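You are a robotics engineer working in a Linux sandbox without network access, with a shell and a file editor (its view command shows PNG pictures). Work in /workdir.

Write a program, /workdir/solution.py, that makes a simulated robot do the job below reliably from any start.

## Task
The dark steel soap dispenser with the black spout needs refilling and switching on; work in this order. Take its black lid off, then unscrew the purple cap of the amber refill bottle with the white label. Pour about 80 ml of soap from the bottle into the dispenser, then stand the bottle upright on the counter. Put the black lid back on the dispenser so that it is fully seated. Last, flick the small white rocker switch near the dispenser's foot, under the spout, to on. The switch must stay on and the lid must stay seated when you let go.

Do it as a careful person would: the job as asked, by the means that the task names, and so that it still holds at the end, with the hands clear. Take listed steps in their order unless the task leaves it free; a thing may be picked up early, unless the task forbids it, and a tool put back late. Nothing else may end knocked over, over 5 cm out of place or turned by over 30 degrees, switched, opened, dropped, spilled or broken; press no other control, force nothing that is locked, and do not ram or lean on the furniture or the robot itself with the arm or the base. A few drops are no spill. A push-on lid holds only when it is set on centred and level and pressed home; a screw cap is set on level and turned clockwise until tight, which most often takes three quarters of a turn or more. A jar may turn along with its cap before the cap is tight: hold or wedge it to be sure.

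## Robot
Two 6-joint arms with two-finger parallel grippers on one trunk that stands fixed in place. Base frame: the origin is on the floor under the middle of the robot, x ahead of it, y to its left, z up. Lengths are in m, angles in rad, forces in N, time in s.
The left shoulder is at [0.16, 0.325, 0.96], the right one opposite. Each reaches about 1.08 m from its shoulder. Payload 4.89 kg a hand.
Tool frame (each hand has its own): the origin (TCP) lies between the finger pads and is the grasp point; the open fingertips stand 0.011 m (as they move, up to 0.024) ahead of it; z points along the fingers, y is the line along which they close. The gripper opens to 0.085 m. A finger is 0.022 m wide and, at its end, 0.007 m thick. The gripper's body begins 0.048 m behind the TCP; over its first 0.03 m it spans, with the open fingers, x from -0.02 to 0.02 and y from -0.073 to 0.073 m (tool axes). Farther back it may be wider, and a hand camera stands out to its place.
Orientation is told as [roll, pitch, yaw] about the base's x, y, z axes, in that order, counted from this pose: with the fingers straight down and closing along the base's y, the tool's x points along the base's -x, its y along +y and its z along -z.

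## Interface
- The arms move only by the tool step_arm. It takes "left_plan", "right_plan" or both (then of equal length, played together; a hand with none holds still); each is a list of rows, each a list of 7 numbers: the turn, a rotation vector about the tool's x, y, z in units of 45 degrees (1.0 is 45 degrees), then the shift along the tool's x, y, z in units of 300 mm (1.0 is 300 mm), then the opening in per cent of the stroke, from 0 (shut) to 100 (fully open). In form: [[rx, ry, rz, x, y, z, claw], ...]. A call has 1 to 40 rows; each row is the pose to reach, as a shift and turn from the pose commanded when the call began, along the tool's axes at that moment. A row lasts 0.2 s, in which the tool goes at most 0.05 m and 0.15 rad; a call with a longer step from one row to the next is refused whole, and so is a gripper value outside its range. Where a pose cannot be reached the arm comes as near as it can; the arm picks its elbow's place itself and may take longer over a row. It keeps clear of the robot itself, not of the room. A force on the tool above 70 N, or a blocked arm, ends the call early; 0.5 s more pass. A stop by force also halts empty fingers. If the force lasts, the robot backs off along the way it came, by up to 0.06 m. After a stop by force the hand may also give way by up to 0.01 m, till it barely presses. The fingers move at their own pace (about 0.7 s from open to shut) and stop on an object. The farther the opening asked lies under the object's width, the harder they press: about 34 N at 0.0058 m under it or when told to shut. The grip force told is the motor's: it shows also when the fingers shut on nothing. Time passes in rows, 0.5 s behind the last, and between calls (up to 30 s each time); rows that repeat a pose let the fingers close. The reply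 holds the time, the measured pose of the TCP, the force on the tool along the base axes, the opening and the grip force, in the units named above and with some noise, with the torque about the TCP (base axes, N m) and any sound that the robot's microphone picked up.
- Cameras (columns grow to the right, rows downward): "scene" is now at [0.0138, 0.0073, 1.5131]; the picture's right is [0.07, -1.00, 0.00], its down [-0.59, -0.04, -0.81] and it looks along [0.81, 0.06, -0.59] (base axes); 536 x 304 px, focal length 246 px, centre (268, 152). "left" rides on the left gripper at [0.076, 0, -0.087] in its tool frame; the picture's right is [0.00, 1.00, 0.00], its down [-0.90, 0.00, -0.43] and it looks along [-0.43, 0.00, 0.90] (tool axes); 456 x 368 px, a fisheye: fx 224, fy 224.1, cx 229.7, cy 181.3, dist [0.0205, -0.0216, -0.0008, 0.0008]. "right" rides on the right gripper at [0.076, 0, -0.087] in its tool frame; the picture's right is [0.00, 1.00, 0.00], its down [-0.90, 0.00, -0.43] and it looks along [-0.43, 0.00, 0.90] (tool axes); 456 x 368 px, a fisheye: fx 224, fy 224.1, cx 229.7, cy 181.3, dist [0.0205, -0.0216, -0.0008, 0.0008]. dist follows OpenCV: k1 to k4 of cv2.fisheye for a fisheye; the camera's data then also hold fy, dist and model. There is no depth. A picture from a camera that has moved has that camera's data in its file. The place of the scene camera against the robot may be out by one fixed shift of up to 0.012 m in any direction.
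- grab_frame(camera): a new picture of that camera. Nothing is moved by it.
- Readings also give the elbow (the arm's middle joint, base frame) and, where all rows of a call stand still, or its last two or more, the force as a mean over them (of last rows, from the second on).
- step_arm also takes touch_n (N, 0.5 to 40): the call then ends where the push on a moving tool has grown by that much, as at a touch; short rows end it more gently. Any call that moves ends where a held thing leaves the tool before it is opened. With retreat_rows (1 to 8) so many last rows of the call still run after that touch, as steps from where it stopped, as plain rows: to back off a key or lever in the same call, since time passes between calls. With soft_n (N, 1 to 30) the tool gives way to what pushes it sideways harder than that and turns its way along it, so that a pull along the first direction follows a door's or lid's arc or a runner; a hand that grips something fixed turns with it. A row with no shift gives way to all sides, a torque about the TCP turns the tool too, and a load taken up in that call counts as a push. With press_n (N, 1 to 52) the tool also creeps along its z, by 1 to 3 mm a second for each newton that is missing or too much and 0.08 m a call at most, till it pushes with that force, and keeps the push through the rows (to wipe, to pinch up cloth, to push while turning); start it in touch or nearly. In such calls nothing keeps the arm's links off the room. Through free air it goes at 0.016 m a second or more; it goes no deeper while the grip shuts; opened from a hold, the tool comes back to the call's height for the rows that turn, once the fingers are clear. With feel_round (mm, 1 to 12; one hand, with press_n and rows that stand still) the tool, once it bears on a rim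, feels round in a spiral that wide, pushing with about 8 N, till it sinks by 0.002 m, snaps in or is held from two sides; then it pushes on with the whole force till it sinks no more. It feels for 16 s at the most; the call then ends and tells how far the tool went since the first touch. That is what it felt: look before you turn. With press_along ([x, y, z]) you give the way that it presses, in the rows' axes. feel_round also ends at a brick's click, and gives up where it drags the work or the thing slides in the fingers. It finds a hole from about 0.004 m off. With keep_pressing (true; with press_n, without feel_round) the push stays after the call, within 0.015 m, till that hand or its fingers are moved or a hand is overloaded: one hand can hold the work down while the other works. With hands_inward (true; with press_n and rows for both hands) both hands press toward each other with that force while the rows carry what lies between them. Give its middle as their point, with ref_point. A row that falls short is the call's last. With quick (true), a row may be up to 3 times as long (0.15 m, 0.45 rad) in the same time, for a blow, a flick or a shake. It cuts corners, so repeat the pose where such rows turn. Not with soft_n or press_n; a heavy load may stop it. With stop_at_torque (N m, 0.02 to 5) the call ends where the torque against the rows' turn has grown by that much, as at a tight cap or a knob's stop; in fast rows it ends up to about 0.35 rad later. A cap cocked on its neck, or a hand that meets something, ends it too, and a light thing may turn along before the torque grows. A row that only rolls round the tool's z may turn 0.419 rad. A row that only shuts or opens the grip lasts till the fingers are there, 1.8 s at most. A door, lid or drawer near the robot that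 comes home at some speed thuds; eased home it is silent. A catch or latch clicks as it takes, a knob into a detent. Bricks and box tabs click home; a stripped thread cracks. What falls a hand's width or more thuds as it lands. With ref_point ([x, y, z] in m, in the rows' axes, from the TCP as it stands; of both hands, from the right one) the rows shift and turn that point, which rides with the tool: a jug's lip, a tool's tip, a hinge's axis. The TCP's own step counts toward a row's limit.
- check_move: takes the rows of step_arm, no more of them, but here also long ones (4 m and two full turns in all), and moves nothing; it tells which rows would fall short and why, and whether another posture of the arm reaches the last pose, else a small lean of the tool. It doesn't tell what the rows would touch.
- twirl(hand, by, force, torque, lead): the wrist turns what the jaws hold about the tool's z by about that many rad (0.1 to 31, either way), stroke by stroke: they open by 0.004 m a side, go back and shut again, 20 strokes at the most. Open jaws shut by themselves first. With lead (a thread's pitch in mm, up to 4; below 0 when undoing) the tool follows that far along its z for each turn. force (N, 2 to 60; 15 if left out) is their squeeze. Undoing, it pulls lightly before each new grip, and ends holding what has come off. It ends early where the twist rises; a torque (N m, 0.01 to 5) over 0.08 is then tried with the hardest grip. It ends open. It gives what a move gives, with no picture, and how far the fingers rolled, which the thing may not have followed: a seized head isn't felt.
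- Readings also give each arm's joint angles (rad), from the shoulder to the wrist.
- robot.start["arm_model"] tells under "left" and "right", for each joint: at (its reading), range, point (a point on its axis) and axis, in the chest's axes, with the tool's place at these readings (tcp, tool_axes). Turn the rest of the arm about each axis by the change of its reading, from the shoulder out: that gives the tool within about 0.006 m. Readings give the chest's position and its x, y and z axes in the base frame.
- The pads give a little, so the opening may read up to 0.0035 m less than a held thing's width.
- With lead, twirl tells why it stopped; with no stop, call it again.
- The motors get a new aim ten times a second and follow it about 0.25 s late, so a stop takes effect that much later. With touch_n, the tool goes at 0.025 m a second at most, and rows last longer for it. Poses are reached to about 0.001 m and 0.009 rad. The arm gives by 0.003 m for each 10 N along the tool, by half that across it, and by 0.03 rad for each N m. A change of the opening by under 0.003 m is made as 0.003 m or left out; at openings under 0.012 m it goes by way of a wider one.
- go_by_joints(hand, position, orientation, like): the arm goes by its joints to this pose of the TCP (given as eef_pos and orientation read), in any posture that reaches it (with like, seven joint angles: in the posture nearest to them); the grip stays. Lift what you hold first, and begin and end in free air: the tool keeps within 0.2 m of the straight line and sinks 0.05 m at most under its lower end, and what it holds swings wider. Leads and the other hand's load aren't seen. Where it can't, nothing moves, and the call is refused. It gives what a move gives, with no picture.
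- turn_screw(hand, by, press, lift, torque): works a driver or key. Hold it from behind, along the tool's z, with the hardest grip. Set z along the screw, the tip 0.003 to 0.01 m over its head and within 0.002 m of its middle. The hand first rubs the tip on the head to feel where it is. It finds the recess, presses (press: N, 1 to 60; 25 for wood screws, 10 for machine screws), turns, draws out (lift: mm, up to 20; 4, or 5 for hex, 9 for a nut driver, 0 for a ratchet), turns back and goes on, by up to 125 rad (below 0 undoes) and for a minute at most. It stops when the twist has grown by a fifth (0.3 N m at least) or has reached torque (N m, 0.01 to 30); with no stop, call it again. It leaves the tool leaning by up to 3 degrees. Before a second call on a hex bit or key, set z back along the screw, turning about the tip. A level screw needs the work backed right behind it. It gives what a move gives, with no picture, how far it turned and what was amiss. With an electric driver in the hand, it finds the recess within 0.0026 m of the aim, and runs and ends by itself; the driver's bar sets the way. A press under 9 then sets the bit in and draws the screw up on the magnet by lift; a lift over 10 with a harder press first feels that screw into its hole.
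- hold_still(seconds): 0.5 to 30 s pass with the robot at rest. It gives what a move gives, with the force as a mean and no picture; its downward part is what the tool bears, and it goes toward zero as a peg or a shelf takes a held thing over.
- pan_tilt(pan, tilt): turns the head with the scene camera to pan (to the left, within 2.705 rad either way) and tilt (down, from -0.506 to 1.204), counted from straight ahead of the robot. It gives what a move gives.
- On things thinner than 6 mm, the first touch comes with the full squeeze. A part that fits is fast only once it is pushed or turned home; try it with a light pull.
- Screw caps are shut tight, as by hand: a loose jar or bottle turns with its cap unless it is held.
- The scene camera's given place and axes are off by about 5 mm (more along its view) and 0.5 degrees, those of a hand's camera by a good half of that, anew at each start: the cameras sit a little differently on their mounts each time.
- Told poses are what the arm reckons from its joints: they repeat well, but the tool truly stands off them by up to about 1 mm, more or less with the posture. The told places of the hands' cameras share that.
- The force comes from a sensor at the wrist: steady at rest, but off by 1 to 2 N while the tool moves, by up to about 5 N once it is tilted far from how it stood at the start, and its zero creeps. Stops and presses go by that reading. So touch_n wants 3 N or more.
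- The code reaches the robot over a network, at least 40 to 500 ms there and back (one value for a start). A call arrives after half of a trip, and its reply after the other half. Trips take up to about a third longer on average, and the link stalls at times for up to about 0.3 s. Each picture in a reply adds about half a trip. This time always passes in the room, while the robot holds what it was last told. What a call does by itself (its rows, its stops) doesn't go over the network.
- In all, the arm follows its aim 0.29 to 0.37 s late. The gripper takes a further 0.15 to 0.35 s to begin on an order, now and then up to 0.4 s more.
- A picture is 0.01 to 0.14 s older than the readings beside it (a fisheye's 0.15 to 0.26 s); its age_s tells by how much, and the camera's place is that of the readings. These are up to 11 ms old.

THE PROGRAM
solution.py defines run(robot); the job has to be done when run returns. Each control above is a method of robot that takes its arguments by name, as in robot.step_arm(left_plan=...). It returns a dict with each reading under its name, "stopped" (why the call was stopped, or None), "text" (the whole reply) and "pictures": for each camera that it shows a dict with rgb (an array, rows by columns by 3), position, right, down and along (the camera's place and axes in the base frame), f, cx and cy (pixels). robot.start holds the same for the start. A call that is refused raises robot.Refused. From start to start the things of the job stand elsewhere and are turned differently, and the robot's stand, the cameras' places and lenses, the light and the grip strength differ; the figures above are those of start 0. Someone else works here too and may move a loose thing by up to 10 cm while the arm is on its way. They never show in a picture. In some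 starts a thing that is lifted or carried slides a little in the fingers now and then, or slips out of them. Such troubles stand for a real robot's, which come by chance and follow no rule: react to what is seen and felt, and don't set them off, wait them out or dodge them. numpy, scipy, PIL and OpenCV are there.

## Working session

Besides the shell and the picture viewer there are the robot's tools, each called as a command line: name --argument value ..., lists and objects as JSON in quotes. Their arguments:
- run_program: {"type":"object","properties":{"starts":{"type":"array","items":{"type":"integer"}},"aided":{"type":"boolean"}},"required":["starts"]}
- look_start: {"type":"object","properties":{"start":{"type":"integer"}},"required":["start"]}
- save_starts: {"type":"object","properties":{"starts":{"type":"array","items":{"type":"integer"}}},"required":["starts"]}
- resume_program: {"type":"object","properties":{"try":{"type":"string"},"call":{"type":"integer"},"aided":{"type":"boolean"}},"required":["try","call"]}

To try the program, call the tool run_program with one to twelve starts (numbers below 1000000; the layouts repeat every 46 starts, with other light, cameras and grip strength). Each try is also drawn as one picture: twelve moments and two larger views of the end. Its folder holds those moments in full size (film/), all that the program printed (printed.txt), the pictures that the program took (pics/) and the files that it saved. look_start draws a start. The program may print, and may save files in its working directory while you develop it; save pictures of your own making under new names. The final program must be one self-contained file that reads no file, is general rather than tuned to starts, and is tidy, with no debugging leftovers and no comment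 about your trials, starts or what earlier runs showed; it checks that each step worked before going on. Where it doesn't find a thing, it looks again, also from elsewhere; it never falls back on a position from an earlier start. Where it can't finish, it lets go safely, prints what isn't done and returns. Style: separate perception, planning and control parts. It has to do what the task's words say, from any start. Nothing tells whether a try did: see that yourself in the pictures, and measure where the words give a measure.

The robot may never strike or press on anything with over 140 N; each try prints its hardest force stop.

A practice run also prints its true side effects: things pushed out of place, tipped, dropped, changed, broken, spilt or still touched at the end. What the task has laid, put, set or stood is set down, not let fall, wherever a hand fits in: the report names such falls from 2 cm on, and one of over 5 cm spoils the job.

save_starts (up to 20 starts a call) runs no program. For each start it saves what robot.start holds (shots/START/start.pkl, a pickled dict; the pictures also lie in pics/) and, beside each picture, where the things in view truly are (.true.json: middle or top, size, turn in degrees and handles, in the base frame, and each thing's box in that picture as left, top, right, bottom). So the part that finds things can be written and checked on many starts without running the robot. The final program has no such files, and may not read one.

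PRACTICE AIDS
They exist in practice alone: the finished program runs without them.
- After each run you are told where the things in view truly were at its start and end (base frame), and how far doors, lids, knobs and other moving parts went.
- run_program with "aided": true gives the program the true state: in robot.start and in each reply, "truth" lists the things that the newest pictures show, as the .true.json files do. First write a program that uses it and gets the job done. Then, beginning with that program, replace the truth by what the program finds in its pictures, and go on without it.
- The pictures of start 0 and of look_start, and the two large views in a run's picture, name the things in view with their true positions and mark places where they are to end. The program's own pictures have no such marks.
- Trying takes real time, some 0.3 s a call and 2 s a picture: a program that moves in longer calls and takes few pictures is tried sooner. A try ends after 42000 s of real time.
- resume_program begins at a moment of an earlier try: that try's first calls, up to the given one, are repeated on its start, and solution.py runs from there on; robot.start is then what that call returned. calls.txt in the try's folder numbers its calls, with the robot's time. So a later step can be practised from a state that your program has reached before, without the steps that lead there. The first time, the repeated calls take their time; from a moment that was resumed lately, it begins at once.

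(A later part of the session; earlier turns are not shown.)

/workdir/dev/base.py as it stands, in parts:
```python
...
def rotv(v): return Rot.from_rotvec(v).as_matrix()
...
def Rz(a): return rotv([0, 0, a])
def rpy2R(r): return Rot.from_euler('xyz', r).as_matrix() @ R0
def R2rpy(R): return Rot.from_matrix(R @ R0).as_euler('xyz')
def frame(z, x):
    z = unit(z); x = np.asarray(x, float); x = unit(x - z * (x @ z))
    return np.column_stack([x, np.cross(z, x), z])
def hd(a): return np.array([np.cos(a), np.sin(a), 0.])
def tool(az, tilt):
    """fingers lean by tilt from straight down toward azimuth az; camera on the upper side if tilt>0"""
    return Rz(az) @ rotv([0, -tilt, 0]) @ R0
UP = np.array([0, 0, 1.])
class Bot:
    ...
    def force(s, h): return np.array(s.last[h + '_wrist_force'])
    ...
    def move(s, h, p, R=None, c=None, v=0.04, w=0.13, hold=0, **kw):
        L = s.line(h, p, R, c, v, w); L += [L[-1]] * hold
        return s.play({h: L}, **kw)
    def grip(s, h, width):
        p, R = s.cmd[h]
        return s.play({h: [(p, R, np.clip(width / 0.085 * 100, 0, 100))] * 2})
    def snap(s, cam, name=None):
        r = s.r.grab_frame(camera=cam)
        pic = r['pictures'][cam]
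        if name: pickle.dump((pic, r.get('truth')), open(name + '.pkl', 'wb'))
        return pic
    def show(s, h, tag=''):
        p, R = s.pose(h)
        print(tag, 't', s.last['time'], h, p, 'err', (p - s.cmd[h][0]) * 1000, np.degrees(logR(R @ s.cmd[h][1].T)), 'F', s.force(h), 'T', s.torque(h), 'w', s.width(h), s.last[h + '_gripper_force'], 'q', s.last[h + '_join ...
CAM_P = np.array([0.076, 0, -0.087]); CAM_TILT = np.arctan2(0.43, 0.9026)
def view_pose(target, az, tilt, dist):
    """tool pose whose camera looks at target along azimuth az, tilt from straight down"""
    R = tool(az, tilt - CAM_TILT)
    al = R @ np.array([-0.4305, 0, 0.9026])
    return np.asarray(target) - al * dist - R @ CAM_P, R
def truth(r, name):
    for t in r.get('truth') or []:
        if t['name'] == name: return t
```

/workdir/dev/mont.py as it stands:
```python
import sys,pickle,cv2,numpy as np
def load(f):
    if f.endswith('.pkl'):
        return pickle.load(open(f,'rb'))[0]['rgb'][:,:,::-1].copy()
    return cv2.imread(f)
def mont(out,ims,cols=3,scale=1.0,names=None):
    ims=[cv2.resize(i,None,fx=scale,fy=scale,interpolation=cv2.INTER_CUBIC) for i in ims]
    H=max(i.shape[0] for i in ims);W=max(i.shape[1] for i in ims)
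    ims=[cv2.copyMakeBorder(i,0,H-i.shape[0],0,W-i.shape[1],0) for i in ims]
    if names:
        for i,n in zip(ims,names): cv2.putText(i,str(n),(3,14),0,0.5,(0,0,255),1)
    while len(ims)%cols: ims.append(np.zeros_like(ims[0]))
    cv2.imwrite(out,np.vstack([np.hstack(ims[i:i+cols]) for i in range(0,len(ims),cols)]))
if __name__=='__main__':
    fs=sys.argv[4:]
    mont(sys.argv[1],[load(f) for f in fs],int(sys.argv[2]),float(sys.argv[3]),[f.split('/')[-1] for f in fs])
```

View /workdir/v/a.png

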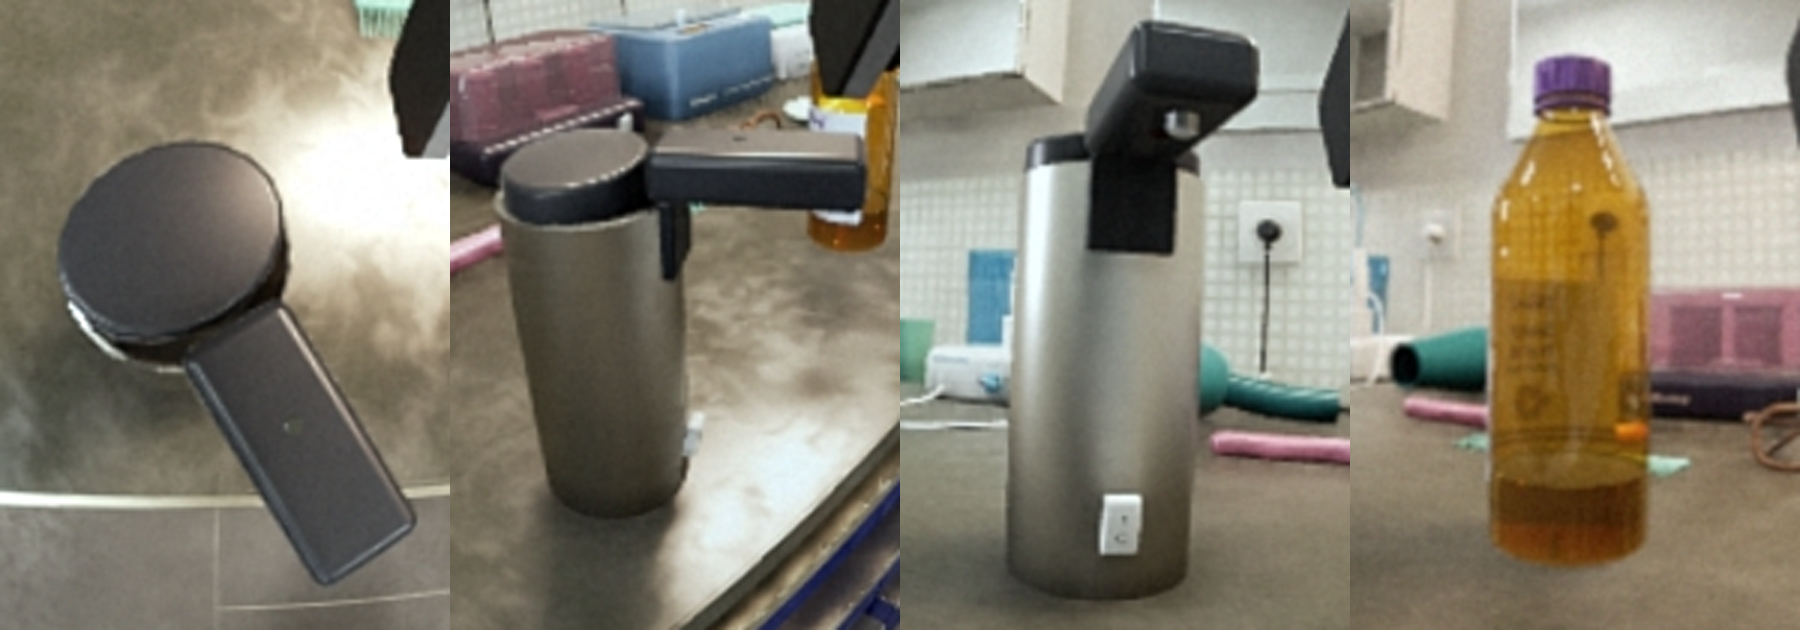

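```bash
cd /workdir/dev && cat > kin.py <<'EOF'
class Kin:
    def __init__(s, start, h):
        m = start['arm_model'][h]; P = np.array(m['point']); A = np.array(m['axis'])
        s.side = 1.0 if h == 'right' else -1.0
        s.base = P[0] + np.array(start['chest position']); s.range = np.array(m['range'])
        n = A[1]
        flat = lambda v: np.linalg.norm(v - n * (v @ n))
        s.L1 = flat(P[3] - P[1]); s.L2 = flat(P[4] - P[3]); s.d5 = flat(P[6] - P[5]) if 0 else abs((P[6] - P[5]) @ A[5])
        s.d4 = abs((P[5] - P[0]) @ n); s.d6 = abs((np.array(m['tcp']) - P[5]) @ A[6])
        s.o1 = abs((P[1] - P[0]) @ n); s.o2 = abs((P[4] - P[0]) @ n)
    def fk(s, q):
        h = s.side * q[0]; e = hd(h); n = hd(h + np.pi / 2); inn = s.side * n
        a = q[1]; b = q[1] + q[3]; f = b - q[4]
        el = s.base + s.L1 * (np.sin(a) * e + np.cos(a) * UP)
        w1 = el + s.L2 * (np.sin(b) * e + np.cos(b) * UP)
        u = np.cos(f) * e - np.sin(f) * UP; v = np.sin(f) * e + np.cos(f) * UP
        w2 = w1 + inn * s.d4; w3 = w2 + u * s.d5
        z = -v * np.sin(q[5]) + inn * np.cos(q[5])
        x = rotv(z * s.side * q[6]) @ -u
        return w3 + z * s.d6, np.column_stack([x, np.cross(z, x), z]), dict(el=el, w1=w1, w2=w2, w3=w3, inn=inn, u=u)
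    def ik(s, p, R, flip=False):
        z = R[:, 2]; W = p - z * s.d6 - s.base
        r = np.hypot(W[0], W[1])
        if r < s.d4 + 0.05: return None
        h = np.arctan2(W[1], W[0]) - s.side * np.arcsin(s.d4 / r)
        e = hd(h); inn = s.side * hd(h + np.pi / 2)
        q5 = np.arccos(np.clip(z @ inn, -1, 1)) * (-1 if flip else 1)
        if abs(np.sin(q5)) < 1e-3: return None
        f = np.arctan2(-(z @ e) / np.sin(q5), -z[2] / np.sin(q5))
        u = np.cos(f) * e - np.sin(f) * UP
        w = W - u * s.d5; X, Z = w @ e, w[2]
        c = (X * X + Z * Z - s.L1 ** 2 - s.L2 ** 2) / (2 * s.L1 * s.L2)
        if abs(c) > 1: return None
        q3 = np.arccos(c); q2 = np.arctan2(X, Z) - np.arctan2(s.L2 * np.sin(q3), s.L1 + s.L2 * c)
        mid = s.range[4].mean(); q4 = (q2 + q3 - f - mid + np.pi) % (2 * np.pi) + mid - np.pi
        q6 = s.side * np.arctan2(np.cross(-u, R[:, 0]) @ z, -u @ R[:, 0])
        return np.array([s.side * h, q2, 0, q3, q4, q5, q6])
    def margin(s, q):
        if q is None: return -1
        m = np.minimum(q - s.range[:, 0], s.range[:, 1] - q); return np.delete(m, 2).min()
EOF
cat > /tmp/t.py <<'EOF'
exec(open('/workdir/dev/base.py').read()); exec(open('/workdir/dev/kin.py').read())
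import json
for s in (0,8,25):
    d=pickle.load(open(f'/workdir/shots/{s}/start.pkl','rb'))
    for h in ('left','right'):
        k=Kin(d,h); q=np.array(d[h+'_joint angles']); p,R,_=k.fk(q)
        print(h,k.L1,k.L2,k.d4,k.d5,k.d6,k.o1,k.o2,p-d[h+'_eef_pos'],R2rpy(R),k.ik(p,R)-q)
k=Kin(d,'right'); print(k.ik(np.array([0.6532, -0.255, 1.0115]),rpy2R([-0.014, -1.213, 0.538])),[-0.211, 0.37, 0.0, 2.3, 3.773, 0.892, -0.312])
print(k.ik(np.array([0.6532, -0.255, 1.0115]),rpy2R([-0.014, -1.213, 0.538])@Rz(np.pi),True))
L=[]
for s in range(36):
    T={}
    for c in ['scene','left','right']:
        for t in json.load(open(f'/workdir/shots/{s}/pics/000_{c}.true.json'))['things']: T.setdefault(t['name'],t)
    dd=T['sensor soap dispenser']; sp=np.radians(dd['yaw']-90); c=np.array(dd['centre'])-0.0375*hd(sp); b=np.array(T['soap refill bottle']['centre'])
    top=T.get('counter',{'top':[0.98,-0.38]})['top']
    L.append((s,c[:2],sp,b[:2],top[:2]))
    print(s,c[:2],round((np.degrees(sp)+180)%360-180),b[:2],'edge',round(top[0]-0.35,2),top[1],'rel',c[:2]-[top[0]-0.35,top[1]+0.38],b[:2]-[top[0]-0.35,top[1]+0.38],'dR %.3f dL %.3f bR %.3f bL %.3f'%tuple(np.hypot(*(x[:2]-y)) for x,y in[(c,[.06,-.42]),(c,[.06,.42]),(b,[.06,-.42]),(b,[.06,.42])]))
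pickle.dump(L,open('/workdir/dev/layouts.pkl','wb'))
EOF
python3 /tmp/t.py
```

```text
left 0.4249891762621893 0.3920819412390347 0.13404589 0.09996260000000003 0.24208548000000005 0.13800793 0.007003710000000002 [-0.0003  0.0006 -0.0001] [0.0001 0.0001 0.001 ] [ 0. -0.  0.  0.  0.  0. -0.]
right 0.4250420879322463 0.3920283778836724 0.13401255999999998 0.09998235999999999 0.24209951000000005 0.13799175999999996 0.006986039999999968 [ 0.0001  0.0002 -0.0001] [-0.0002 -0.      0.    ] [-0.  0.  0.  0.  0.  0. -0.]
left 0.4249964408038312 0.39202552478519953 0.13401932999999996 0.09999585 0.2420397 0.13797009 0.006967439999999973 [ 0.0005  0.0002 -0.0001] [-0.0033  0.0018  0.002 ] [ 0.  0.  0. -0. -0.  0.  0.]
right 0.4249937479495092 0.39200751120254673 0.1340408 0.09995649000000001 0.24203835999999998 0.13802723 0.006979329999999966 [ 0.0001  0.0006 -0.    ] [-0.0004  0.002  -0.002 ] [-0. -0.  0. -0.  0.  0.  0.]
left 0.4250336264109437 0.39195041056663954 0.13395506000000007 0.10001562000000008 0.24201614 0.13802853999999998 0.006947309999999975 [ 0.0001 -0.0002  0.0001] [0.0001 0.0002 0.    ] [ 0.  0.  0. -0. -0.  0. -0.]
right 0.42501616436192535 0.39194180676414414 0.13401808999999998 0.09995326999999994 0.2420464 0.13797039999999997 0.007024759999999984 [ 0.     -0.      0.0004] [ 0.0024 -0.0012  0.    ] [-0.  0.  0.  0.  0.  0. -0.]
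[-0.2116  0.3706  0.      2.2994  3.7741  0.8919 -0.3116] [-0.211, 0.37, 0.0, 2.3, 3.773, 0.892, -0.312]
[-0.2116  0.1897  0.      1.8926  0.0449 -0.8919 -0.3116]
0 [0.7949 0.0617] -50 [ 0.745 -0.325] edge 0.68 -0.33 rel [0.1149 0.0117] [ 0.065 -0.375] dR 0.879 dL 0.818 bR 0.692 bL 1.012
1 [0.8087 0.0844] -85 [ 0.736 -0.115] edge 0.68 -0.38 rel [0.1287 0.0844] [ 0.056 -0.115] dR 0.903 dL 0.821 bR 0.742 bL 0.862
2 [0.7459 0.154 ] -163 [ 0.674 -0.039] edge 0.63 -0.38 rel [0.1159 0.154 ] [ 0.044 -0.039] dR 0.894 dL 0.736 bR 0.723 bL 0.767
3 [0.8134 0.1716] -137 [ 0.899 -0.265] edge 0.73 -0.38 rel [0.0834 0.1716] [ 0.169 -0.265] dR 0.958 dL 0.793 bR 0.853 bL 1.083
4 [0.8617 0.0586] 154 [ 0.74  -0.281] edge 0.63 -0.38 rel [0.2317 0.0586] [ 0.11  -0.281] dR 0.934 dL 0.879 bR 0.694 bL 0.977
5 [0.8629 0.2798] -122 [ 0.783 -0.023] edge 0.68 -0.33 rel [0.1829 0.2298] [ 0.103 -0.073] dR 1.065 dL 0.815 bR 0.825 bL 0.848
6 [0.8341 0.0578] -58 [ 0.701 -0.107] edge 0.68 -0.33 rel [0.1541 0.0078] [ 0.021 -0.157] dR 0.910 dL 0.855 bR 0.713 bL 0.830
7 [0.7025 0.1768] 161 [ 0.819 -0.258] edge 0.63 -0.38 rel [0.0725 0.1768] [ 0.189 -0.258] dR 0.877 dL 0.687 bR 0.776 bL 1.018
8 [0.7541 0.1183] -149 [ 0.801 -0.17 ] edge 0.68 -0.38 rel [0.0741 0.1183] [ 0.121 -0.17 ] dR 0.878 dL 0.757 bR 0.782 bL 0.947
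9 [0.8147 0.1595] 91 [ 0.722 -0.293] edge 0.68 -0.33 rel [0.1347 0.1095] [ 0.042 -0.343] dR 0.951 dL 0.798 bR 0.674 bL 0.973
10 [0.8923 0.265 ] -106 [ 0.897 -0.245] edge 0.73 -0.33 rel [0.1623 0.215 ] [ 0.167 -0.295] dR 1.078 dL 0.847 bR 0.855 bL 1.069
11 [0.8313 0.1339] -174 [ 0.845 -0.215] edge 0.68 -0.33 rel [0.1513 0.0839] [ 0.165 -0.265] dR 0.950 dL 0.823 bR 0.811 bL 1.010
12 [0.8691 0.1666] -37 [ 0.76  -0.254] edge 0.73 -0.33 rel [0.1391 0.1166] [ 0.03  -0.304] dR 0.999 dL 0.848 bR 0.719 bL 0.972
13 [0.738 0.176] 46 [0.815 0.001] edge 0.68 -0.33 rel [0.058 0.126] [ 0.135 -0.049] dR 0.903 dL 0.721 bR 0.864 bL 0.863
14 [0.8165 0.1929] -100 [ 0.731 -0.314] edge 0.68 -0.33 rel [0.1365 0.1429] [ 0.051 -0.364] dR 0.974 dL 0.790 bR 0.679 bL 0.994
15 [0.8385 0.0971] 100 [ 0.719 -0.389] edge 0.68 -0.38 rel [0.1585 0.0971] [ 0.039 -0.389] dR 0.935 dL 0.843 bR 0.660 bL 1.043
16 [0.7196 0.1203] 108 [ 0.725 -0.108] edge 0.63 -0.38 rel [0.0896 0.1203] [ 0.095 -0.108] dR 0.853 dL 0.724 bR 0.735 bL 0.849
17 [0.7869 0.1665] -170 [ 0.793 -0.378] edge 0.68 -0.38 rel [0.1069 0.1665] [ 0.113 -0.378] dR 0.934 dL 0.770 bR 0.734 bL 1.084
18 [0.7435 0.1885] 45 [ 0.831 -0.355] edge 0.68 -0.33 rel [0.0635 0.1385] [ 0.151 -0.405] dR 0.915 dL 0.722 bR 0.774 bL 1.093
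19 [0.7465 0.1572] -19 [ 0.772 -0.054] edge 0.63 -0.38 rel [0.1165 0.1572] [ 0.142 -0.054] dR 0.897 dL 0.735 bR 0.801 bL 0.855
20 [0.7317 0.1256] -41 [ 0.736 -0.174] edge 0.63 -0.33 rel [0.1017 0.0756] [ 0.106 -0.224] dR 0.865 dL 0.733 bR 0.719 bL 0.900
21 [0.8202 0.0322] -70 [ 0.711 -0.088] edge 0.68 -0.33 rel [ 0.1402 -0.0178] [ 0.031 -0.138] dR 0.885 dL 0.853 bR 0.731 bL 0.826
22 [0.7844 0.1871] -62 [ 0.791 -0.137] edge 0.68 -0.33 rel [0.1044 0.1371] [ 0.111 -0.187] dR 0.945 dL 0.761 bR 0.784 bL 0.919
23 [0.8395 0.1675] -45 [ 0.722 -0.021] edge 0.68 -0.38 rel [0.1595 0.1675] [ 0.042 -0.021] dR 0.976 dL 0.819 bR 0.773 bL 0.795
24 [0.867  0.2271] -124 [ 0.838 -0.293] edge 0.68 -0.33 rel [0.187  0.1771] [ 0.158 -0.343] dR 1.034 dL 0.830 bR 0.788 bL 1.055
25 [0.9379 0.2907] -50 [ 0.928 -0.247] edge 0.73 -0.33 rel [0.2079 0.2407] [ 0.198 -0.297] dR 1.130 dL 0.887 bR 0.885 bL 1.095
26 [0.8187 0.0507] 66 [ 0.894 -0.357] edge 0.73 -0.38 rel [0.0887 0.0507] [ 0.164 -0.357] dR 0.893 dL 0.844 bR 0.836 bL 1.140
27 [0.6845 0.1447] 2 [ 0.66  -0.249] edge 0.63 -0.33 rel [0.0545 0.0947] [ 0.03  -0.299] dR 0.842 dL 0.683 bR 0.624 bL 0.899
28 [0.7951 0.0917] 149 [ 0.752 -0.231] edge 0.68 -0.33 rel [0.1151 0.0417] [ 0.072 -0.281] dR 0.896 dL 0.805 bR 0.717 bL 0.950
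29 [0.7684 0.1389] -53 [ 0.746 -0.193] edge 0.68 -0.33 rel [0.0884 0.0889] [ 0.066 -0.243] dR 0.902 dL 0.762 bR 0.723 bL 0.920
30 [0.8374 0.087 ] 111 [ 0.809 -0.06 ] edge 0.68 -0.38 rel [0.1574 0.087 ] [ 0.129 -0.06 ] dR 0.928 dL 0.846 bR 0.831 bL 0.890
31 [0.874  0.0986] 117 [ 0.774 -0.301] edge 0.73 -0.33 rel [0.144  0.0486] [ 0.044 -0.351] dR 0.965 dL 0.875 bR 0.724 bL 1.015
32 [0.7701 0.1826] -152 [ 0.651 -0.078] edge 0.63 -0.38 rel [0.1401 0.1826] [ 0.021 -0.078] dR 0.931 dL 0.749 bR 0.683 bL 0.773
33 [0.841  0.1696] 159 [ 0.865 -0.225] edge 0.68 -0.38 rel [0.161  0.1696] [ 0.185 -0.225] dR 0.979 dL 0.820 bR 0.828 bL 1.032
34 [0.7666 0.1319] 142 [0.688 0.002] edge 0.68 -0.33 rel [0.0866 0.0819] [ 0.008 -0.048] dR 0.897 dL 0.763 bR 0.757 bL 0.754
35 [0.7514 0.1223] 116 [ 0.766 -0.067] edge 0.63 -0.38 rel [0.1214 0.1223] [ 0.136 -0.067] dR 0.879 dL 0.753 bR 0.789 bL 0.858
```

View /workdir/runs/004_start8/film.png

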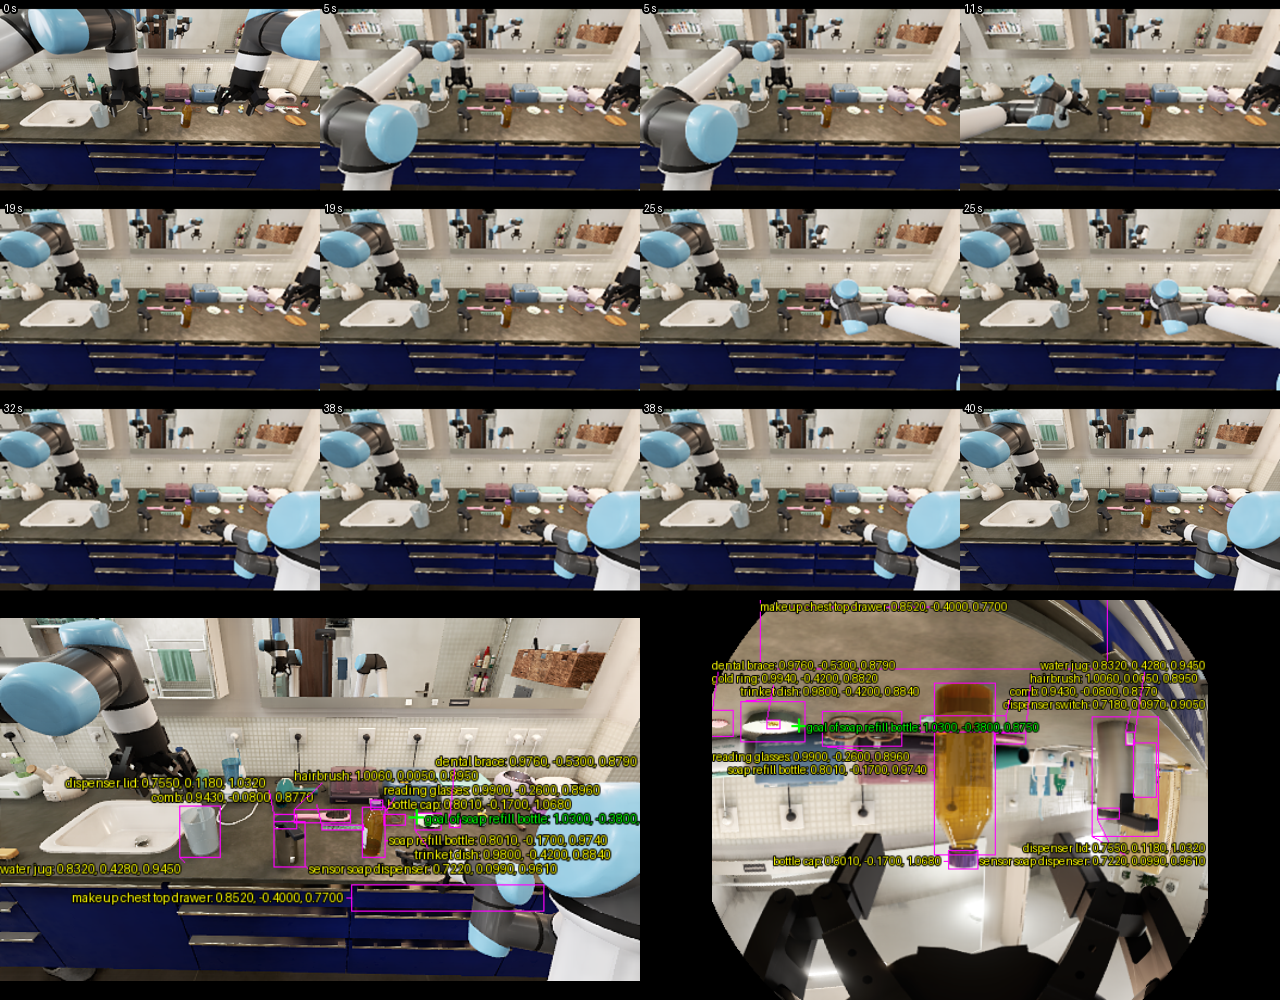

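```bash
cd /workdir/dev && cat > e2.py <<'EOF'
def side(az, dip): return frame(hd(az) * np.cos(dip) - UP * np.sin(dip), UP)
def joints_to(b, K, h, p, R, flip):
    q = K[h].ik(np.array(p), R, flip)
    b.last = b.r.go_by_joints(hand=h, position=[float(v) for v in p], orientation=[float(v) for v in R2rpy(R)], like=[float(v) for v in q])
    b.cmd[h] = (np.array(p), R); b.show(h, 'joints')
def mean(b, h, t=1.5):
    b.last = b.r.hold_still(seconds=t); return np.array(b.last[h + '_mean force'])
def run(robot):
    b = Bot(robot); K = {h: Kin(robot.start, h) for h in ('left', 'right')}
    d = truth(robot.start, 'sensor soap dispenser'); bo = truth(robot.start, 'soap refill bottle')
    sp = np.radians(d['yaw'] - 90)
    c = np.array(d['centre']) - 0.038 * hd(sp); c[2] = 0.875
    b.move('left', [0.5, 0.3, 1.2])
    az = np.radians(50); R = side(az, np.radians(10))
    g = c + UP * 0.085
    joints_to(b, K, 'right', g - 0.2 * hd(az) + UP * 0.2, R, True)
    b.move('right', g - 0.15 * R[:, 2], hold=1); b.show('right'); b.snap('right', 'b0')
    b.move('right', g, v=0.02, hold=1); b.show('right'); b.snap('right', 'b1')
    f0 = mean(b, 'right')
    b.grip('right', 0); b.show('right', 'gripped')
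    b.move('right', g + UP * 0.01, v=0.005); print('weight', mean(b, 'right') - f0); b.show('right')
    b.move('right', g, v=0.005); print('down', mean(b, 'right') - f0); b.show('right')
    a = (sp + np.pi / 2) % np.pi - np.pi / 2
    RL = tool(a, 0); top = c + UP * 0.164
    b.move('left', top + UP * 0.05, RL, hold=1); b.show('left'); b.snap('left', 'b2'); b.snap('right', 'b3')
    b.move('left', top + UP * 0.011, v=0.01, hold=1); b.show('left'); b.snap('right', 'b4')
    f0 = mean(b, 'left')
    b.grip('left', 0); b.show('left', 'gripped'); b.snap('right', 'b5'); b.snap('left', 'b6')
    for k in range(1, 16):
        b.move('left', top + UP * (0.011 + 0.0015 * k), hold=2); b.show('left', f'pull{k}'); print('    R', b.force('right'), [l for l in b.last['text'].split('\n') if 'sound' in l])
    b.move('left', top + UP * 0.06, v=0.01); print('lid', mean(b, 'left') - f0); print(truth(b.last, 'dispenser lid'))
    b.snap('right', 'b7'); b.snap('left', 'b8')
    b.move('left', top + UP * 0.06 - 0.06 * hd(a), hold=1); b.snap('left', 'b9'); b.snap('right', 'b10')
    print(b.last['text'])
    spot = np.array([0.74, 0.28, 0.875])
    b.move('left', np.r_[spot[:2], top[2] + 0.06])
    b.move('left', spot + UP * 0.06)
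    b.move('left', spot + UP * 0.02, v=0.005, touch_n=4); b.show('left', 'set'); print(b.last['text'])
    b.grip('left', 0.085); b.move('left', spot + UP * 0.09, hold=1); b.snap('left', 'b11'); print(truth(b.snap and robot.grab_frame(camera='left'), 'dispenser lid'))
    b.move('left', spot + UP * 0.25)
    b.grip('right', 0.085); b.move('right', g - 0.15 * R[:, 2])
    for k, (tl, ds) in enumerate([(12, 0.15), (30, 0.17)]):
        p, Rv = view_pose(c + UP * 0.15, np.radians(-20), np.radians(tl), ds)
        b.move('left', p, Rv, hold=1); b.show('left'); b.snap('left', f'b{12+k}')
EOF
cat base.py kin.py e2.py > ../solution.py
```

```text
(no output)
```

run_program --starts '[8]' --aided true

```text
start 8: the program ran to its end; ended at 73 s after 57 calls; force stops 0; side effects: none; picture: runs/005_start8/film.png
truly, at the start (base frame, m): sensor soap dispenser middle [0.722, 0.099, 0.961], turned -59.0 degrees; soap refill bottle middle [0.801, -0.17, 0.974], turned 153.0 degrees; counter top [1.03, -0.38, 0.875], turned 180.0 degrees; bottle cap middle [0.801, -0.17, 1.068], turned 153.0 degrees
truly, at the end (base frame, m): sensor soap dispenser middle [0.721, 0.101, 0.961], turned -63.0 degrees; soap refill bottle middle [0.801, -0.17, 0.974], turned 153.0 degrees; counter top [1.03, -0.38, 0.875], turned 180.0 degrees; dispenser switch middle [0.717, 0.098, 0.905], turned to -9.0 degrees (shut -9.0, open 9.0); bottle cap middle [0.801, -0.17, 1.068], turned 153.0 degrees; dispenser lid middle [0.739, 0.28, 0.882], turned -63.0 degrees; comb middle [0.943, -0.08, 0.877], turned -90.0 degrees; care chest top drawer middle [0.852, 0.2, 0.77], slid to 0.0 (shut 0.0, open 0.36); water jug middle [0.832, 0.428, 0.945], turned 20.0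 degrees; hairbrush middle [1.006, 0.005, 0.895], turned -90.0 degrees; reading glasses middle [0.99, -0.26, 0.896], turned -85.0 degrees; flosser hose middle [1.055, 0.36, 0.895]
truly, parts that move: care chest top drawer slides from 0 (shut) to 360 (open) mm: 0 at the start, 0 to 0 on the way, 0 at the end; dispenser switch turns from -9 (shut) to 9 (open) degrees: -9 at the start, -9 to -9 on the way, -9 at the end; care chest middle drawer slides from 0 (shut) to 360 (open) mm: 0 at the start, 0 to 0 on the way, 0 at the end; hair dryer switch slides from 0 (shut) to 22 (open) mm: 0 at the start, 0 to 0 on the way, 0 at the end; flosser dial turns from 0 (shut) to 160 (open) degrees: 0 at the start, 0 to 0 on the way, 0 at the end
er_force: 38.7
left_joint angles: [0.29, 0.541, 0.0, 0.988, 1.532, 1.567, 0.829]
left_elbow: [0.268, 0.3509, 1.324]
right_eef_pos: [0.7541, 0.1185, 0.9599]
right_orientation: [0.009, 1.4, -2.257]
right_wrist_force: [0.2, 3.9, -3.2]
right_torque: [0.01, -0.06, -0.26]
right_gripper_width: 0.0716
right_gripper_force: 38.4
right_joint angles: [0.374, 0.773, 0.0, 1.23, 0.239, -1.077, -0.094]
right_elbow: [0.3342, -0.3049, 1.2641]
left joints allow a turn about the tool's z of: [3.84, -2.094]
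chest position: [-0.0, -0.0, 0.9599]
chest axes: [[1.0, 0.0, -0.0001], [0.0, 1.0, 0.0], [0.0001, 0.0, 1.0]]
head pan, tilt: [0.026, 0.517]
STOPPED stopped in row 9 (left hand): the force on the tool changed by as much as was asked; the commanded pose now lies on the row's line, as far along as the tool got
set t 60.8 left [0.7403 0.2804 0.9004] err [0. 0. 0.] [0. 0. 0.] F [-0.3  0.3  1.6] T [-0.02 -0.07  0.01] w 0.0677 39.1 q [0.007, 0.572, 0.0, 1.461, 2.035, 1.569, 0.548]
time: 60.8
left_eef_pos: [0.7403, 0.2804, 0.9004]
left_orientation: [-0.002, -0.002, 0.541]
left_wrist_force: [-0.3, 0.3, 1.6]
left_torque: [-0.02, -0.07, 0.01]
left_gripper_width: 0.0677
left_gripper_force: 39.1
left_joint angles: [0.007, 0.572, 0.0, 1.461, 2.035, 1.569, 0.548]
left_elbow: [0.2899, 0.4109, 1.317]
right_eef_pos: [0.7546, 0.1188, 0.9601]
right_orientation: [0.009, 1.398, -2.257]
right_wrist_force: [0.5, 4.2, -4.1]
right_torque: [0.01, -0.04, -0.28]
right_gripper_width: 0.0716
right_gripper_force: 38.4
right_joint angles: [0.374, 0.775, 0.0, 1.227, 0.234, -1.077, -0.096]
right_elbow: [0.3342, -0.3049, 1.2641]
left joints allow a turn about the tool's z of: [3.491, -2.443]
chest position: [0.0001, -0.0, 0.9599]
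chest axes: [[1.0, 0.0, -0.0001], [0.0, 1.0, 0.0], [0.0001, 0.0, 1.0]]
head pan, tilt: [0.026, 0.517]
stopped in row 9 (left hand): the force on the tool changed by as much as was asked; the commanded pose now lies on the row's line, as far along as the tool got
{'name': 'dispenser lid', 'centre': [0.739, 0.28, 0.882], 'size': [0.07, 0.056, 0.014], 'yaw': -63.0, 'tilt': 0, 'foot_top_z': [0.875, 0.889]}
 t 71.0 left [0.7759 0.1106 1.0696] err [ 0.2926 -0.3153  0.2037] [-0.232   0.0142  0.057 ] F [ 0.2 -0.3 -0.4] T [ 0.03  0.07 -0.01] w 0.0848 0.1 q [0.241, 1.04, 0.0, 0.129, 0.937, 1.592, -0.105]
 t 72.8 left [0.7524 0.1191 1.0913] err [ 0.1184 -0.3052 -0.1569] [0.0001 0.0004 0.1184] F [-0.1  0.3  0.5] T [-0.02  0.    0.01] w 0.0848 0.1 q [0.229, 0.578, 0.0, 0.97, 1.625, 1.562, -0.119]
```

```bash
cd /workdir; R=runs/005_start8; grep -v '^left\|^right\|^chest\|^head\|^time' $R/printed.txt | sed 's/ q \[.*//' | cut -c1-220 | head -52; python3 - <<'EOF'
import sys
sys.path.insert(0,'dev')
from mont import *
R='runs/005_start8/'
N=['b0','b1','b2','b3','b5','b6','b7','b8','b9','b11','b12','b13']
mont('v/a.png',[load(R+n+'.pkl')[::-1,::-1].copy() if n in('b2','b6','b8','b9','b11','b12','b13') else load(R+n+'.pkl') for n in N],4,1.0,N)
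EOF
```

```text
joints t 5.7 right [ 0.6262 -0.0349  1.1597] err [ 0.1852 -0.2626 -0.3   ] [0.0012 0.025  0.1087] F [ 0.1  4.  -0.4] T [-0.02  0.01 -0.32] w 0.0851 0.0
 t 7.6 right [0.6597 0.0059 0.9857] err [ 0.081   0.4895 -0.3472] [-0.0371 -0.0209  0.1713] F [ 0.3  3.9 -0.2] T [-0.06  0.04 -0.26] w 0.0851 0.0
 t 10.2 right [0.7545 0.1188 0.9597] err [-0.0724  0.2286 -0.3   ] [0.0012 0.025  0.2233] F [ 0.3  3.6 -0.3] T [-0.01  0.03 -0.26] w 0.0851 0.1
gripped t 14.6 right [0.7545 0.1188 0.9597] err [-0.0724  0.2286 -0.3   ] [-0.0562 -0.0439  0.1166] F [-0.5  3.3 -0.2] T [ 0.    0.11 -0.31] w 0.0716 38.4
weight [-0.1   0.65 -3.99]
 t 18.0 right [0.754  0.1189 0.97  ] err [-0.5724  0.3286  0.    ] [ 0.0197 -0.1321  0.1755] F [ 0.   4.3 -4.3] T [ 0.04 -0.08 -0.35] w 0.0716 38.7
down [ 0.15  0.5  -3.36]
 t 21.3 right [0.7546 0.1181 0.96  ] err [ 0.0276 -0.4714  0.    ] [ 0.0197 -0.1321  0.1755] F [ 0.1  3.9 -3.7] T [-0.02 -0.02 -0.3 ] w 0.0716 38.7
 t 24.0 left [0.7545 0.1189 1.0894] err [-0.0724  0.3286  0.4   ] [-0.0982 -0.059  -0.003 ] F [-0.7  0.2  0.2] T [-0.03 -0.09 -0.01] w 0.0851 0.1
 t 25.9 left [0.7549 0.119  1.0502] err [0.3276 0.4286 0.2   ] [-0.0982 -0.059  -0.003 ] F [-0.1 -0.2  0.4] T [0.02 0.01 0.02] w 0.0851 0.0
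gripped t 30.4 left [0.7552 0.1185 1.0508] err [ 0.6276 -0.0714  0.8   ] [-0.2456 -0.1474 -0.0603] F [ 2.2 -1.   2.9] T [-0.05  0.06  0.01] w 0.0677 38.7
pull1 t 31.9 left [0.7552 0.1189 1.0509] err [ 0.6276  0.3286 -0.6   ] [-0.4029 -0.1079 -0.1172] F [ 1.3 -2.2 -0.6] T [-0.07 -0.02  0.02] w 0.0677 38.8
    R [-1.2  6.1 -2.1] []
pull2 t 33.2 left [0.7552 0.1184 1.0516] err [ 0.6276 -0.1714 -1.4   ] [-0.344  -0.2062 -0.1176] F [ 1.1 -1.5 -3.9] T [-0.09  0.    0.01] w 0.0677 38.7
    R [-0.6  5.7  0. ] []
pull3 t 34.5 left [0.7552 0.1183 1.0525] err [ 0.6276 -0.2714 -2.    ] [-0.344  -0.2062 -0.1176] F [ 1.  -1.6 -7. ] T [-0.06 -0.06  0.02] w 0.0677 38.2
    R [-0.7  5.3  3.1] []
pull4 t 35.7 left [0.7552 0.1186 1.0532] err [ 0.6276  0.0286 -2.8   ] [-0.344  -0.2062 -0.1176] F [ 1.4 -1.6 -8.5] T [-0.06 -0.08  0.  ] w 0.0677 39.0
    R [-0.9  5.4  4.2] []
pull5 t 37.0 left [0.7549 0.1183 1.0544] err [ 0.3276 -0.2714 -3.1   ] [-0.2851 -0.3045 -0.118 ] F [  2.1  -1.5 -10.8] T [-0.02 -0.17  0.  ] w 0.0677 39.0
    R [-2.4  4.9  6.3] []
pull6 t 38.3 left [0.7548 0.1193 1.0598] err [0.2276 0.7286 0.8   ] [-0.1474 -0.0885 -0.0603] F [ 0.2 -0.2 -0.3] T [0.02 0.02 0.01] w 0.0677 39.2
    R [ 0.5  3.9 -2.3] []
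pull7 t 39.6 left [0.7548 0.1194 1.0605] err [0.2276 0.8286 0.    ] [-0.1474 -0.0885 -0.0603] F [-0.2  0.1 -0.5] T [-0.02 -0.02  0.01] w 0.0677 38.7
    R [ 0.6  3.6 -3.2] []
pull8 t 40.9 left [0.7546 0.1193 1.0625] err [0.0276 0.7286 0.5   ] [-0.2456 -0.1474 -0.0603] F [ 0.1 -0.2 -0.2] T [ 0.01  0.03 -0.02] w 0.0677 38.5
    R [ 0.5  4.  -3.5] []
pull9 t 42.2 left [0.755  0.1193 1.0631] err [ 0.4276  0.7286 -0.4   ] [-0.2456 -0.1474 -0.0603] F [ 0.3 -0.1 -0.4] T [ 0.    0.06 -0.01] w 0.0677 38.4
    R [ 0.6  4.1 -3.4] []
pull10 t 43.5 left [0.755  0.1194 1.0648] err [ 0.4276  0.8286 -0.2   ] [-0.2456 -0.1474 -0.0603] F [ 0.3  0.  -0.3] T [-0.02  0.05  0.  ] w 0.0677 38.9
    R [ 0.6  3.9 -3.2] []
pull11 t 44.8 left [0.7542 0.1193 1.0668] err [-0.3724  0.7286  0.3   ] [-0.2456 -0.1474 -0.0603] F [-0.1 -0.2 -0.2] T [ 0.02 -0.02 -0.01] w 0.0677 38.0
    R [ 0.8  4.3 -3.2] []
pull12 t 46.1 left [0.7543 0.1194 1.0675] err [-0.2724  0.8286 -0.5   ] [-0.2456 -0.1474 -0.0603] F [ 0.  -0.1 -0.3] T [ 0.01 -0.01 -0.02] w 0.0677 38.7
    R [ 0.6  4.3 -3.1] []
pull13 t 47.4 left [0.7543 0.1192 1.0696] err [-0.2724  0.6286  0.1   ] [-0.1474 -0.0885 -0.0603] F [ 0.1 -0.1 -0.2] T [ 0.01  0.01 -0.01] w 0.0677 38.4
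    R [ 0.9  4.2 -3.3] []
pull14 t 48.7 left [0.7544 0.1191 1.0714] err [-0.1724  0.5286  0.4   ] [-0.1474 -0.0885 -0.0603] F [-0.5 -0.1 -0.4] T [ 0.01 -0.08 -0.01] w 0.0677 38.3
    R [ 0.8  4.  -3.3] []
pull15 t 50.0 left [0.7546 0.1195 1.0723] err [ 0.0276  0.9286 -0.2   ] [-0.1474 -0.0885 -0.0603] F [-0.3 -0.1 -0.2] T [ 0.01 -0.05 -0.01] w 0.0677 38.3
    R [ 1.   4.1 -3.3] []
lid [-0.25  0.1  -0.96]
{'name': 'dispenser lid', 'centre': [0.754, 0.119, 1.081], 'size': [0.07, 0.056, 0.014], 'yaw': -63.0, 'tilt': 0, 'foot_top_z': [1.074, 1.088]}
STOPPED stopped in row 9 (left hand): the force on the tool changed by as much as was asked; the commanded pose now lies on the row's line, as far along as the tool got
set t 60.8 left [0.7403 0.2804 0.9004] err [0. 0. 0.] [0. 0. 0.] F [-0.3  0.3  1.6] T [-0.02 -0.07  0.01] w 0.0677 39.1
stopped in row 9 (left hand): the force on the tool changed by as much as was asked; the commanded pose now lies on the row's line, as far along as the tool got
{'name': 'dispenser lid', 'centre': [0.739, 0.28, 0.882], 'size': [0.07, 0.056, 0.014], 'yaw': -63.0, 'tilt': 0, 'foot_top_z': [0.875, 0.889]}
 t 71.0 left [0.7759 0.1106 1.0696] err [ 0.2926 -0.3153  0.2037] [-0.232   0.0142  0.057 ] F [ 0.2 -0.3 -0.4] T [ 0.03  0.07 -0.01] w 0.0848 0.1
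 t 72.8 left [0.7524 0.1191 1.0913] err [ 0.1184 -0.3052 -0.1569] [0.0001 0.0004 0.1184] F [-0.1  0.3  0.5] T [-0.02  0.    0.01] w 0.0848 0.1
```

View /workdir/v/a.png

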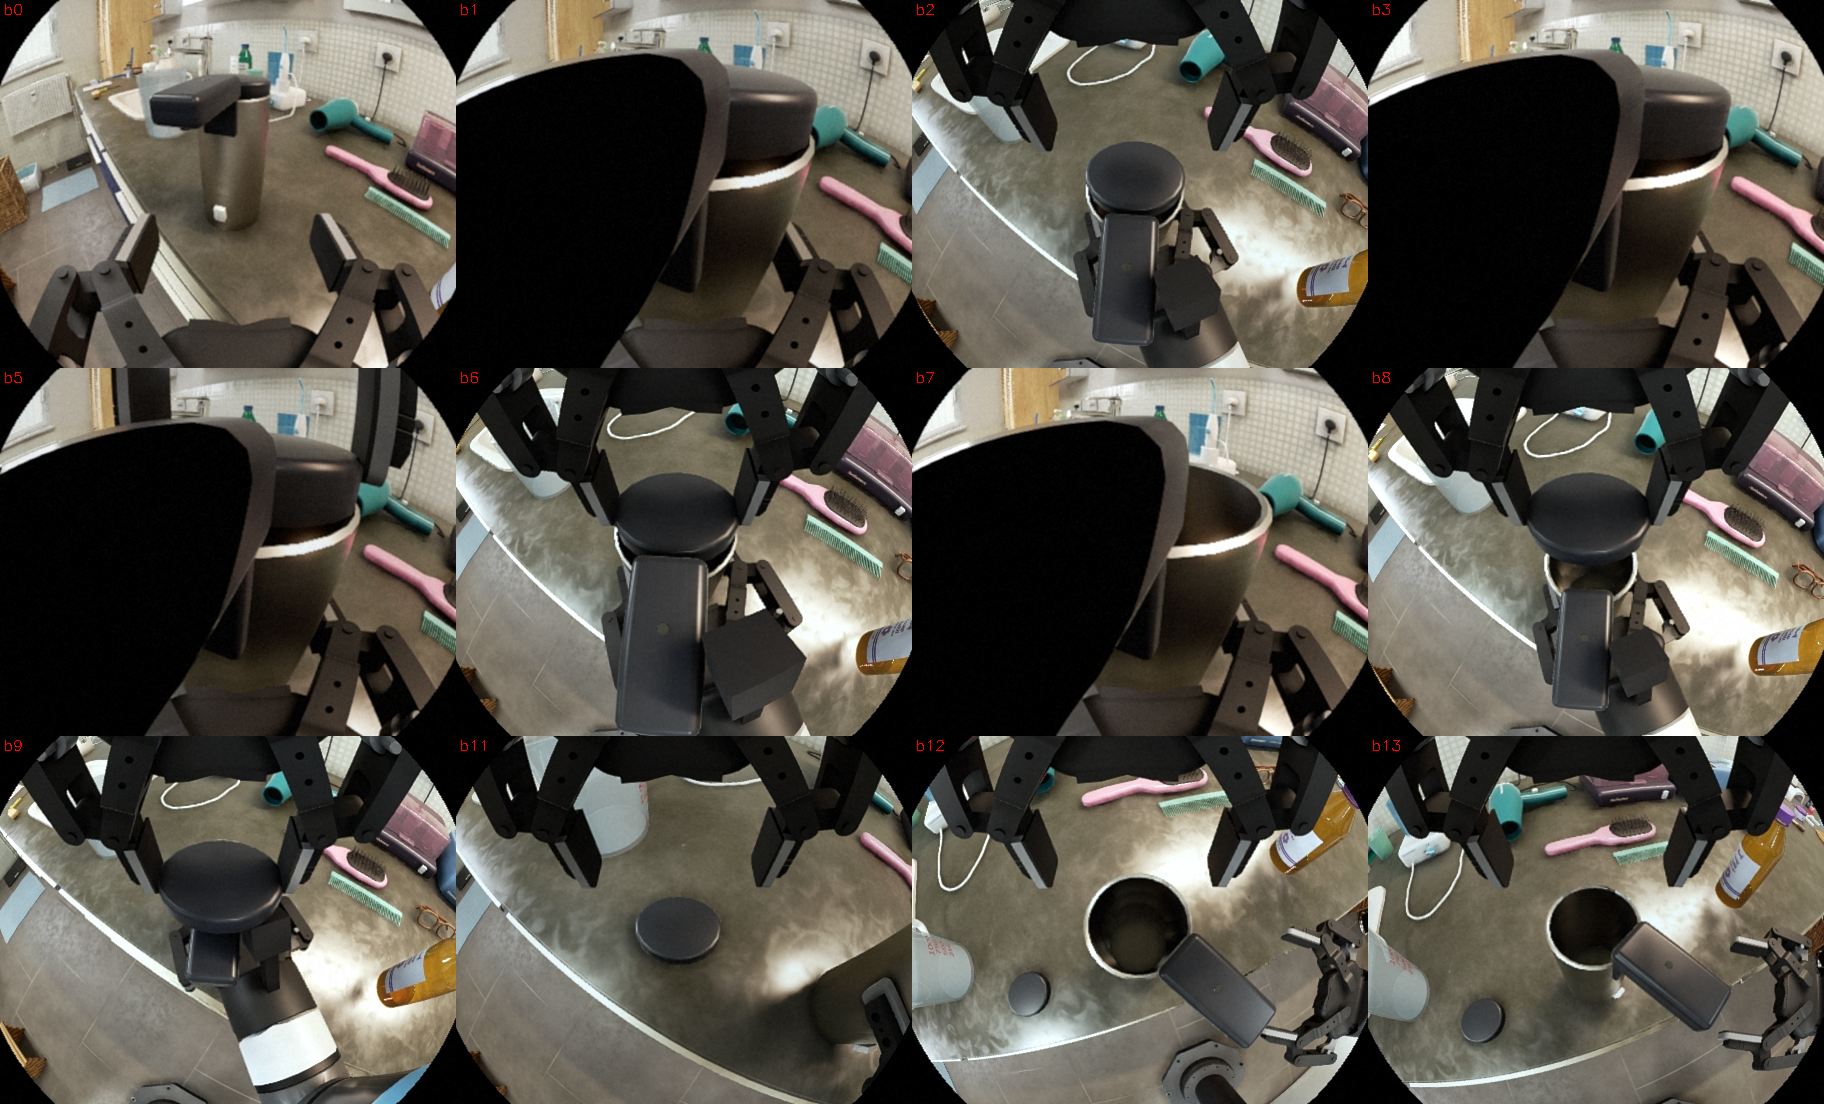

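```bash
cd /workdir/dev && tail -3 ../runs/005_start8/calls.txt; cat > x.py <<'EOF'
def side(az, dip): return frame(hd(az) * np.cos(dip) - UP * np.sin(dip), UP)
def joints_to(b, K, h, p, R, flip):
    q = K[h].ik(np.array(p), R, flip)
    b.last = b.r.go_by_joints(hand=h, position=[float(v) for v in p], orientation=[float(v) for v in R2rpy(R)], like=[float(v) for v in q])
    b.cmd[h] = (np.array(p), R); b.show(h, 'joints')
def mean(b, h, t=1.5):
    b.last = b.r.hold_still(seconds=t); return np.array(b.last[h + '_mean force'])
def extra(b):
    return [l for l in b.last['text'].split('\n') if not l.startswith(('left', 'right', 'chest', 'head', 'time'))]
def tr(b, cam, *names):
    r = b.r.grab_frame(camera=cam)
    for n in names: print('   TRUTH', truth(r, n))
EOF
sed -i "s/, 'q', s.last\[h + '_joint angles'\])/, [l for l in s.last['text'].split('\\\\n') if not l.startswith(('left', 'right', 'chest', 'head', 'time'))])/" base.py
cat > e3.py <<'EOF'
def run(robot):
    b = Bot(robot); print(robot.start.keys())
    sp = np.radians(-63 - 90); a = sp + np.pi
    c = np.array([0.721, 0.101, 0.875]) - 0.038 * hd(sp)
    spot = np.array([0.739, 0.28, 0.875]); RL = tool(a, 0)
    b.move('left', spot + UP * 0.25, RL); b.move('left', spot + UP * 0.06); b.move('left', spot + UP * 0.025, v=0.01, hold=1)
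    b.grip('left', 0); b.show('left', 'gripped')
    b.move('left', spot + UP * 0.22); b.move('left', c + UP * 0.22); b.move('left', c + UP * 0.180, v=0.01, hold=1); b.show('left'); b.snap('right', 'c0'); tr(b, 'left', 'dispenser lid')
    for k in range(1, 14):
        b.move('left', c + UP * (0.178 - 0.0015 * k), hold=2); b.show('left', f'push{k}')
    tr(b, 'left', 'dispenser lid'); b.snap('right', 'c1')
    f0 = b.force('left')
    b.move('left', c + UP * 0.185, v=0.003, hold=2); b.show('left', 'lifted'); tr(b, 'left', 'dispenser lid', 'sensor soap dispenser')
    # carry the dispenser by its lid
    c2 = c + [0.03, 0.08, 0]; a2 = a - np.radians(50)
    b.move('left', c2 + UP * 0.185, tool(a2, 0), v=0.02, w=0.1); b.move('left', c2 + UP * 0.172, v=0.004, hold=2); b.show('left', 'down'); tr(b, 'left', 'dispenser lid', 'sensor soap dispenser')
    b.grip('left', 0.085); b.move('left', c2 + UP * 0.25, tool(a, 0.3))
EOF
cat base.py kin.py x.py e3.py > ../solution.py
```

```text
55 71.1 s grab_frame
56 72.8 s step_arm
57 72.8 s grab_frame
```

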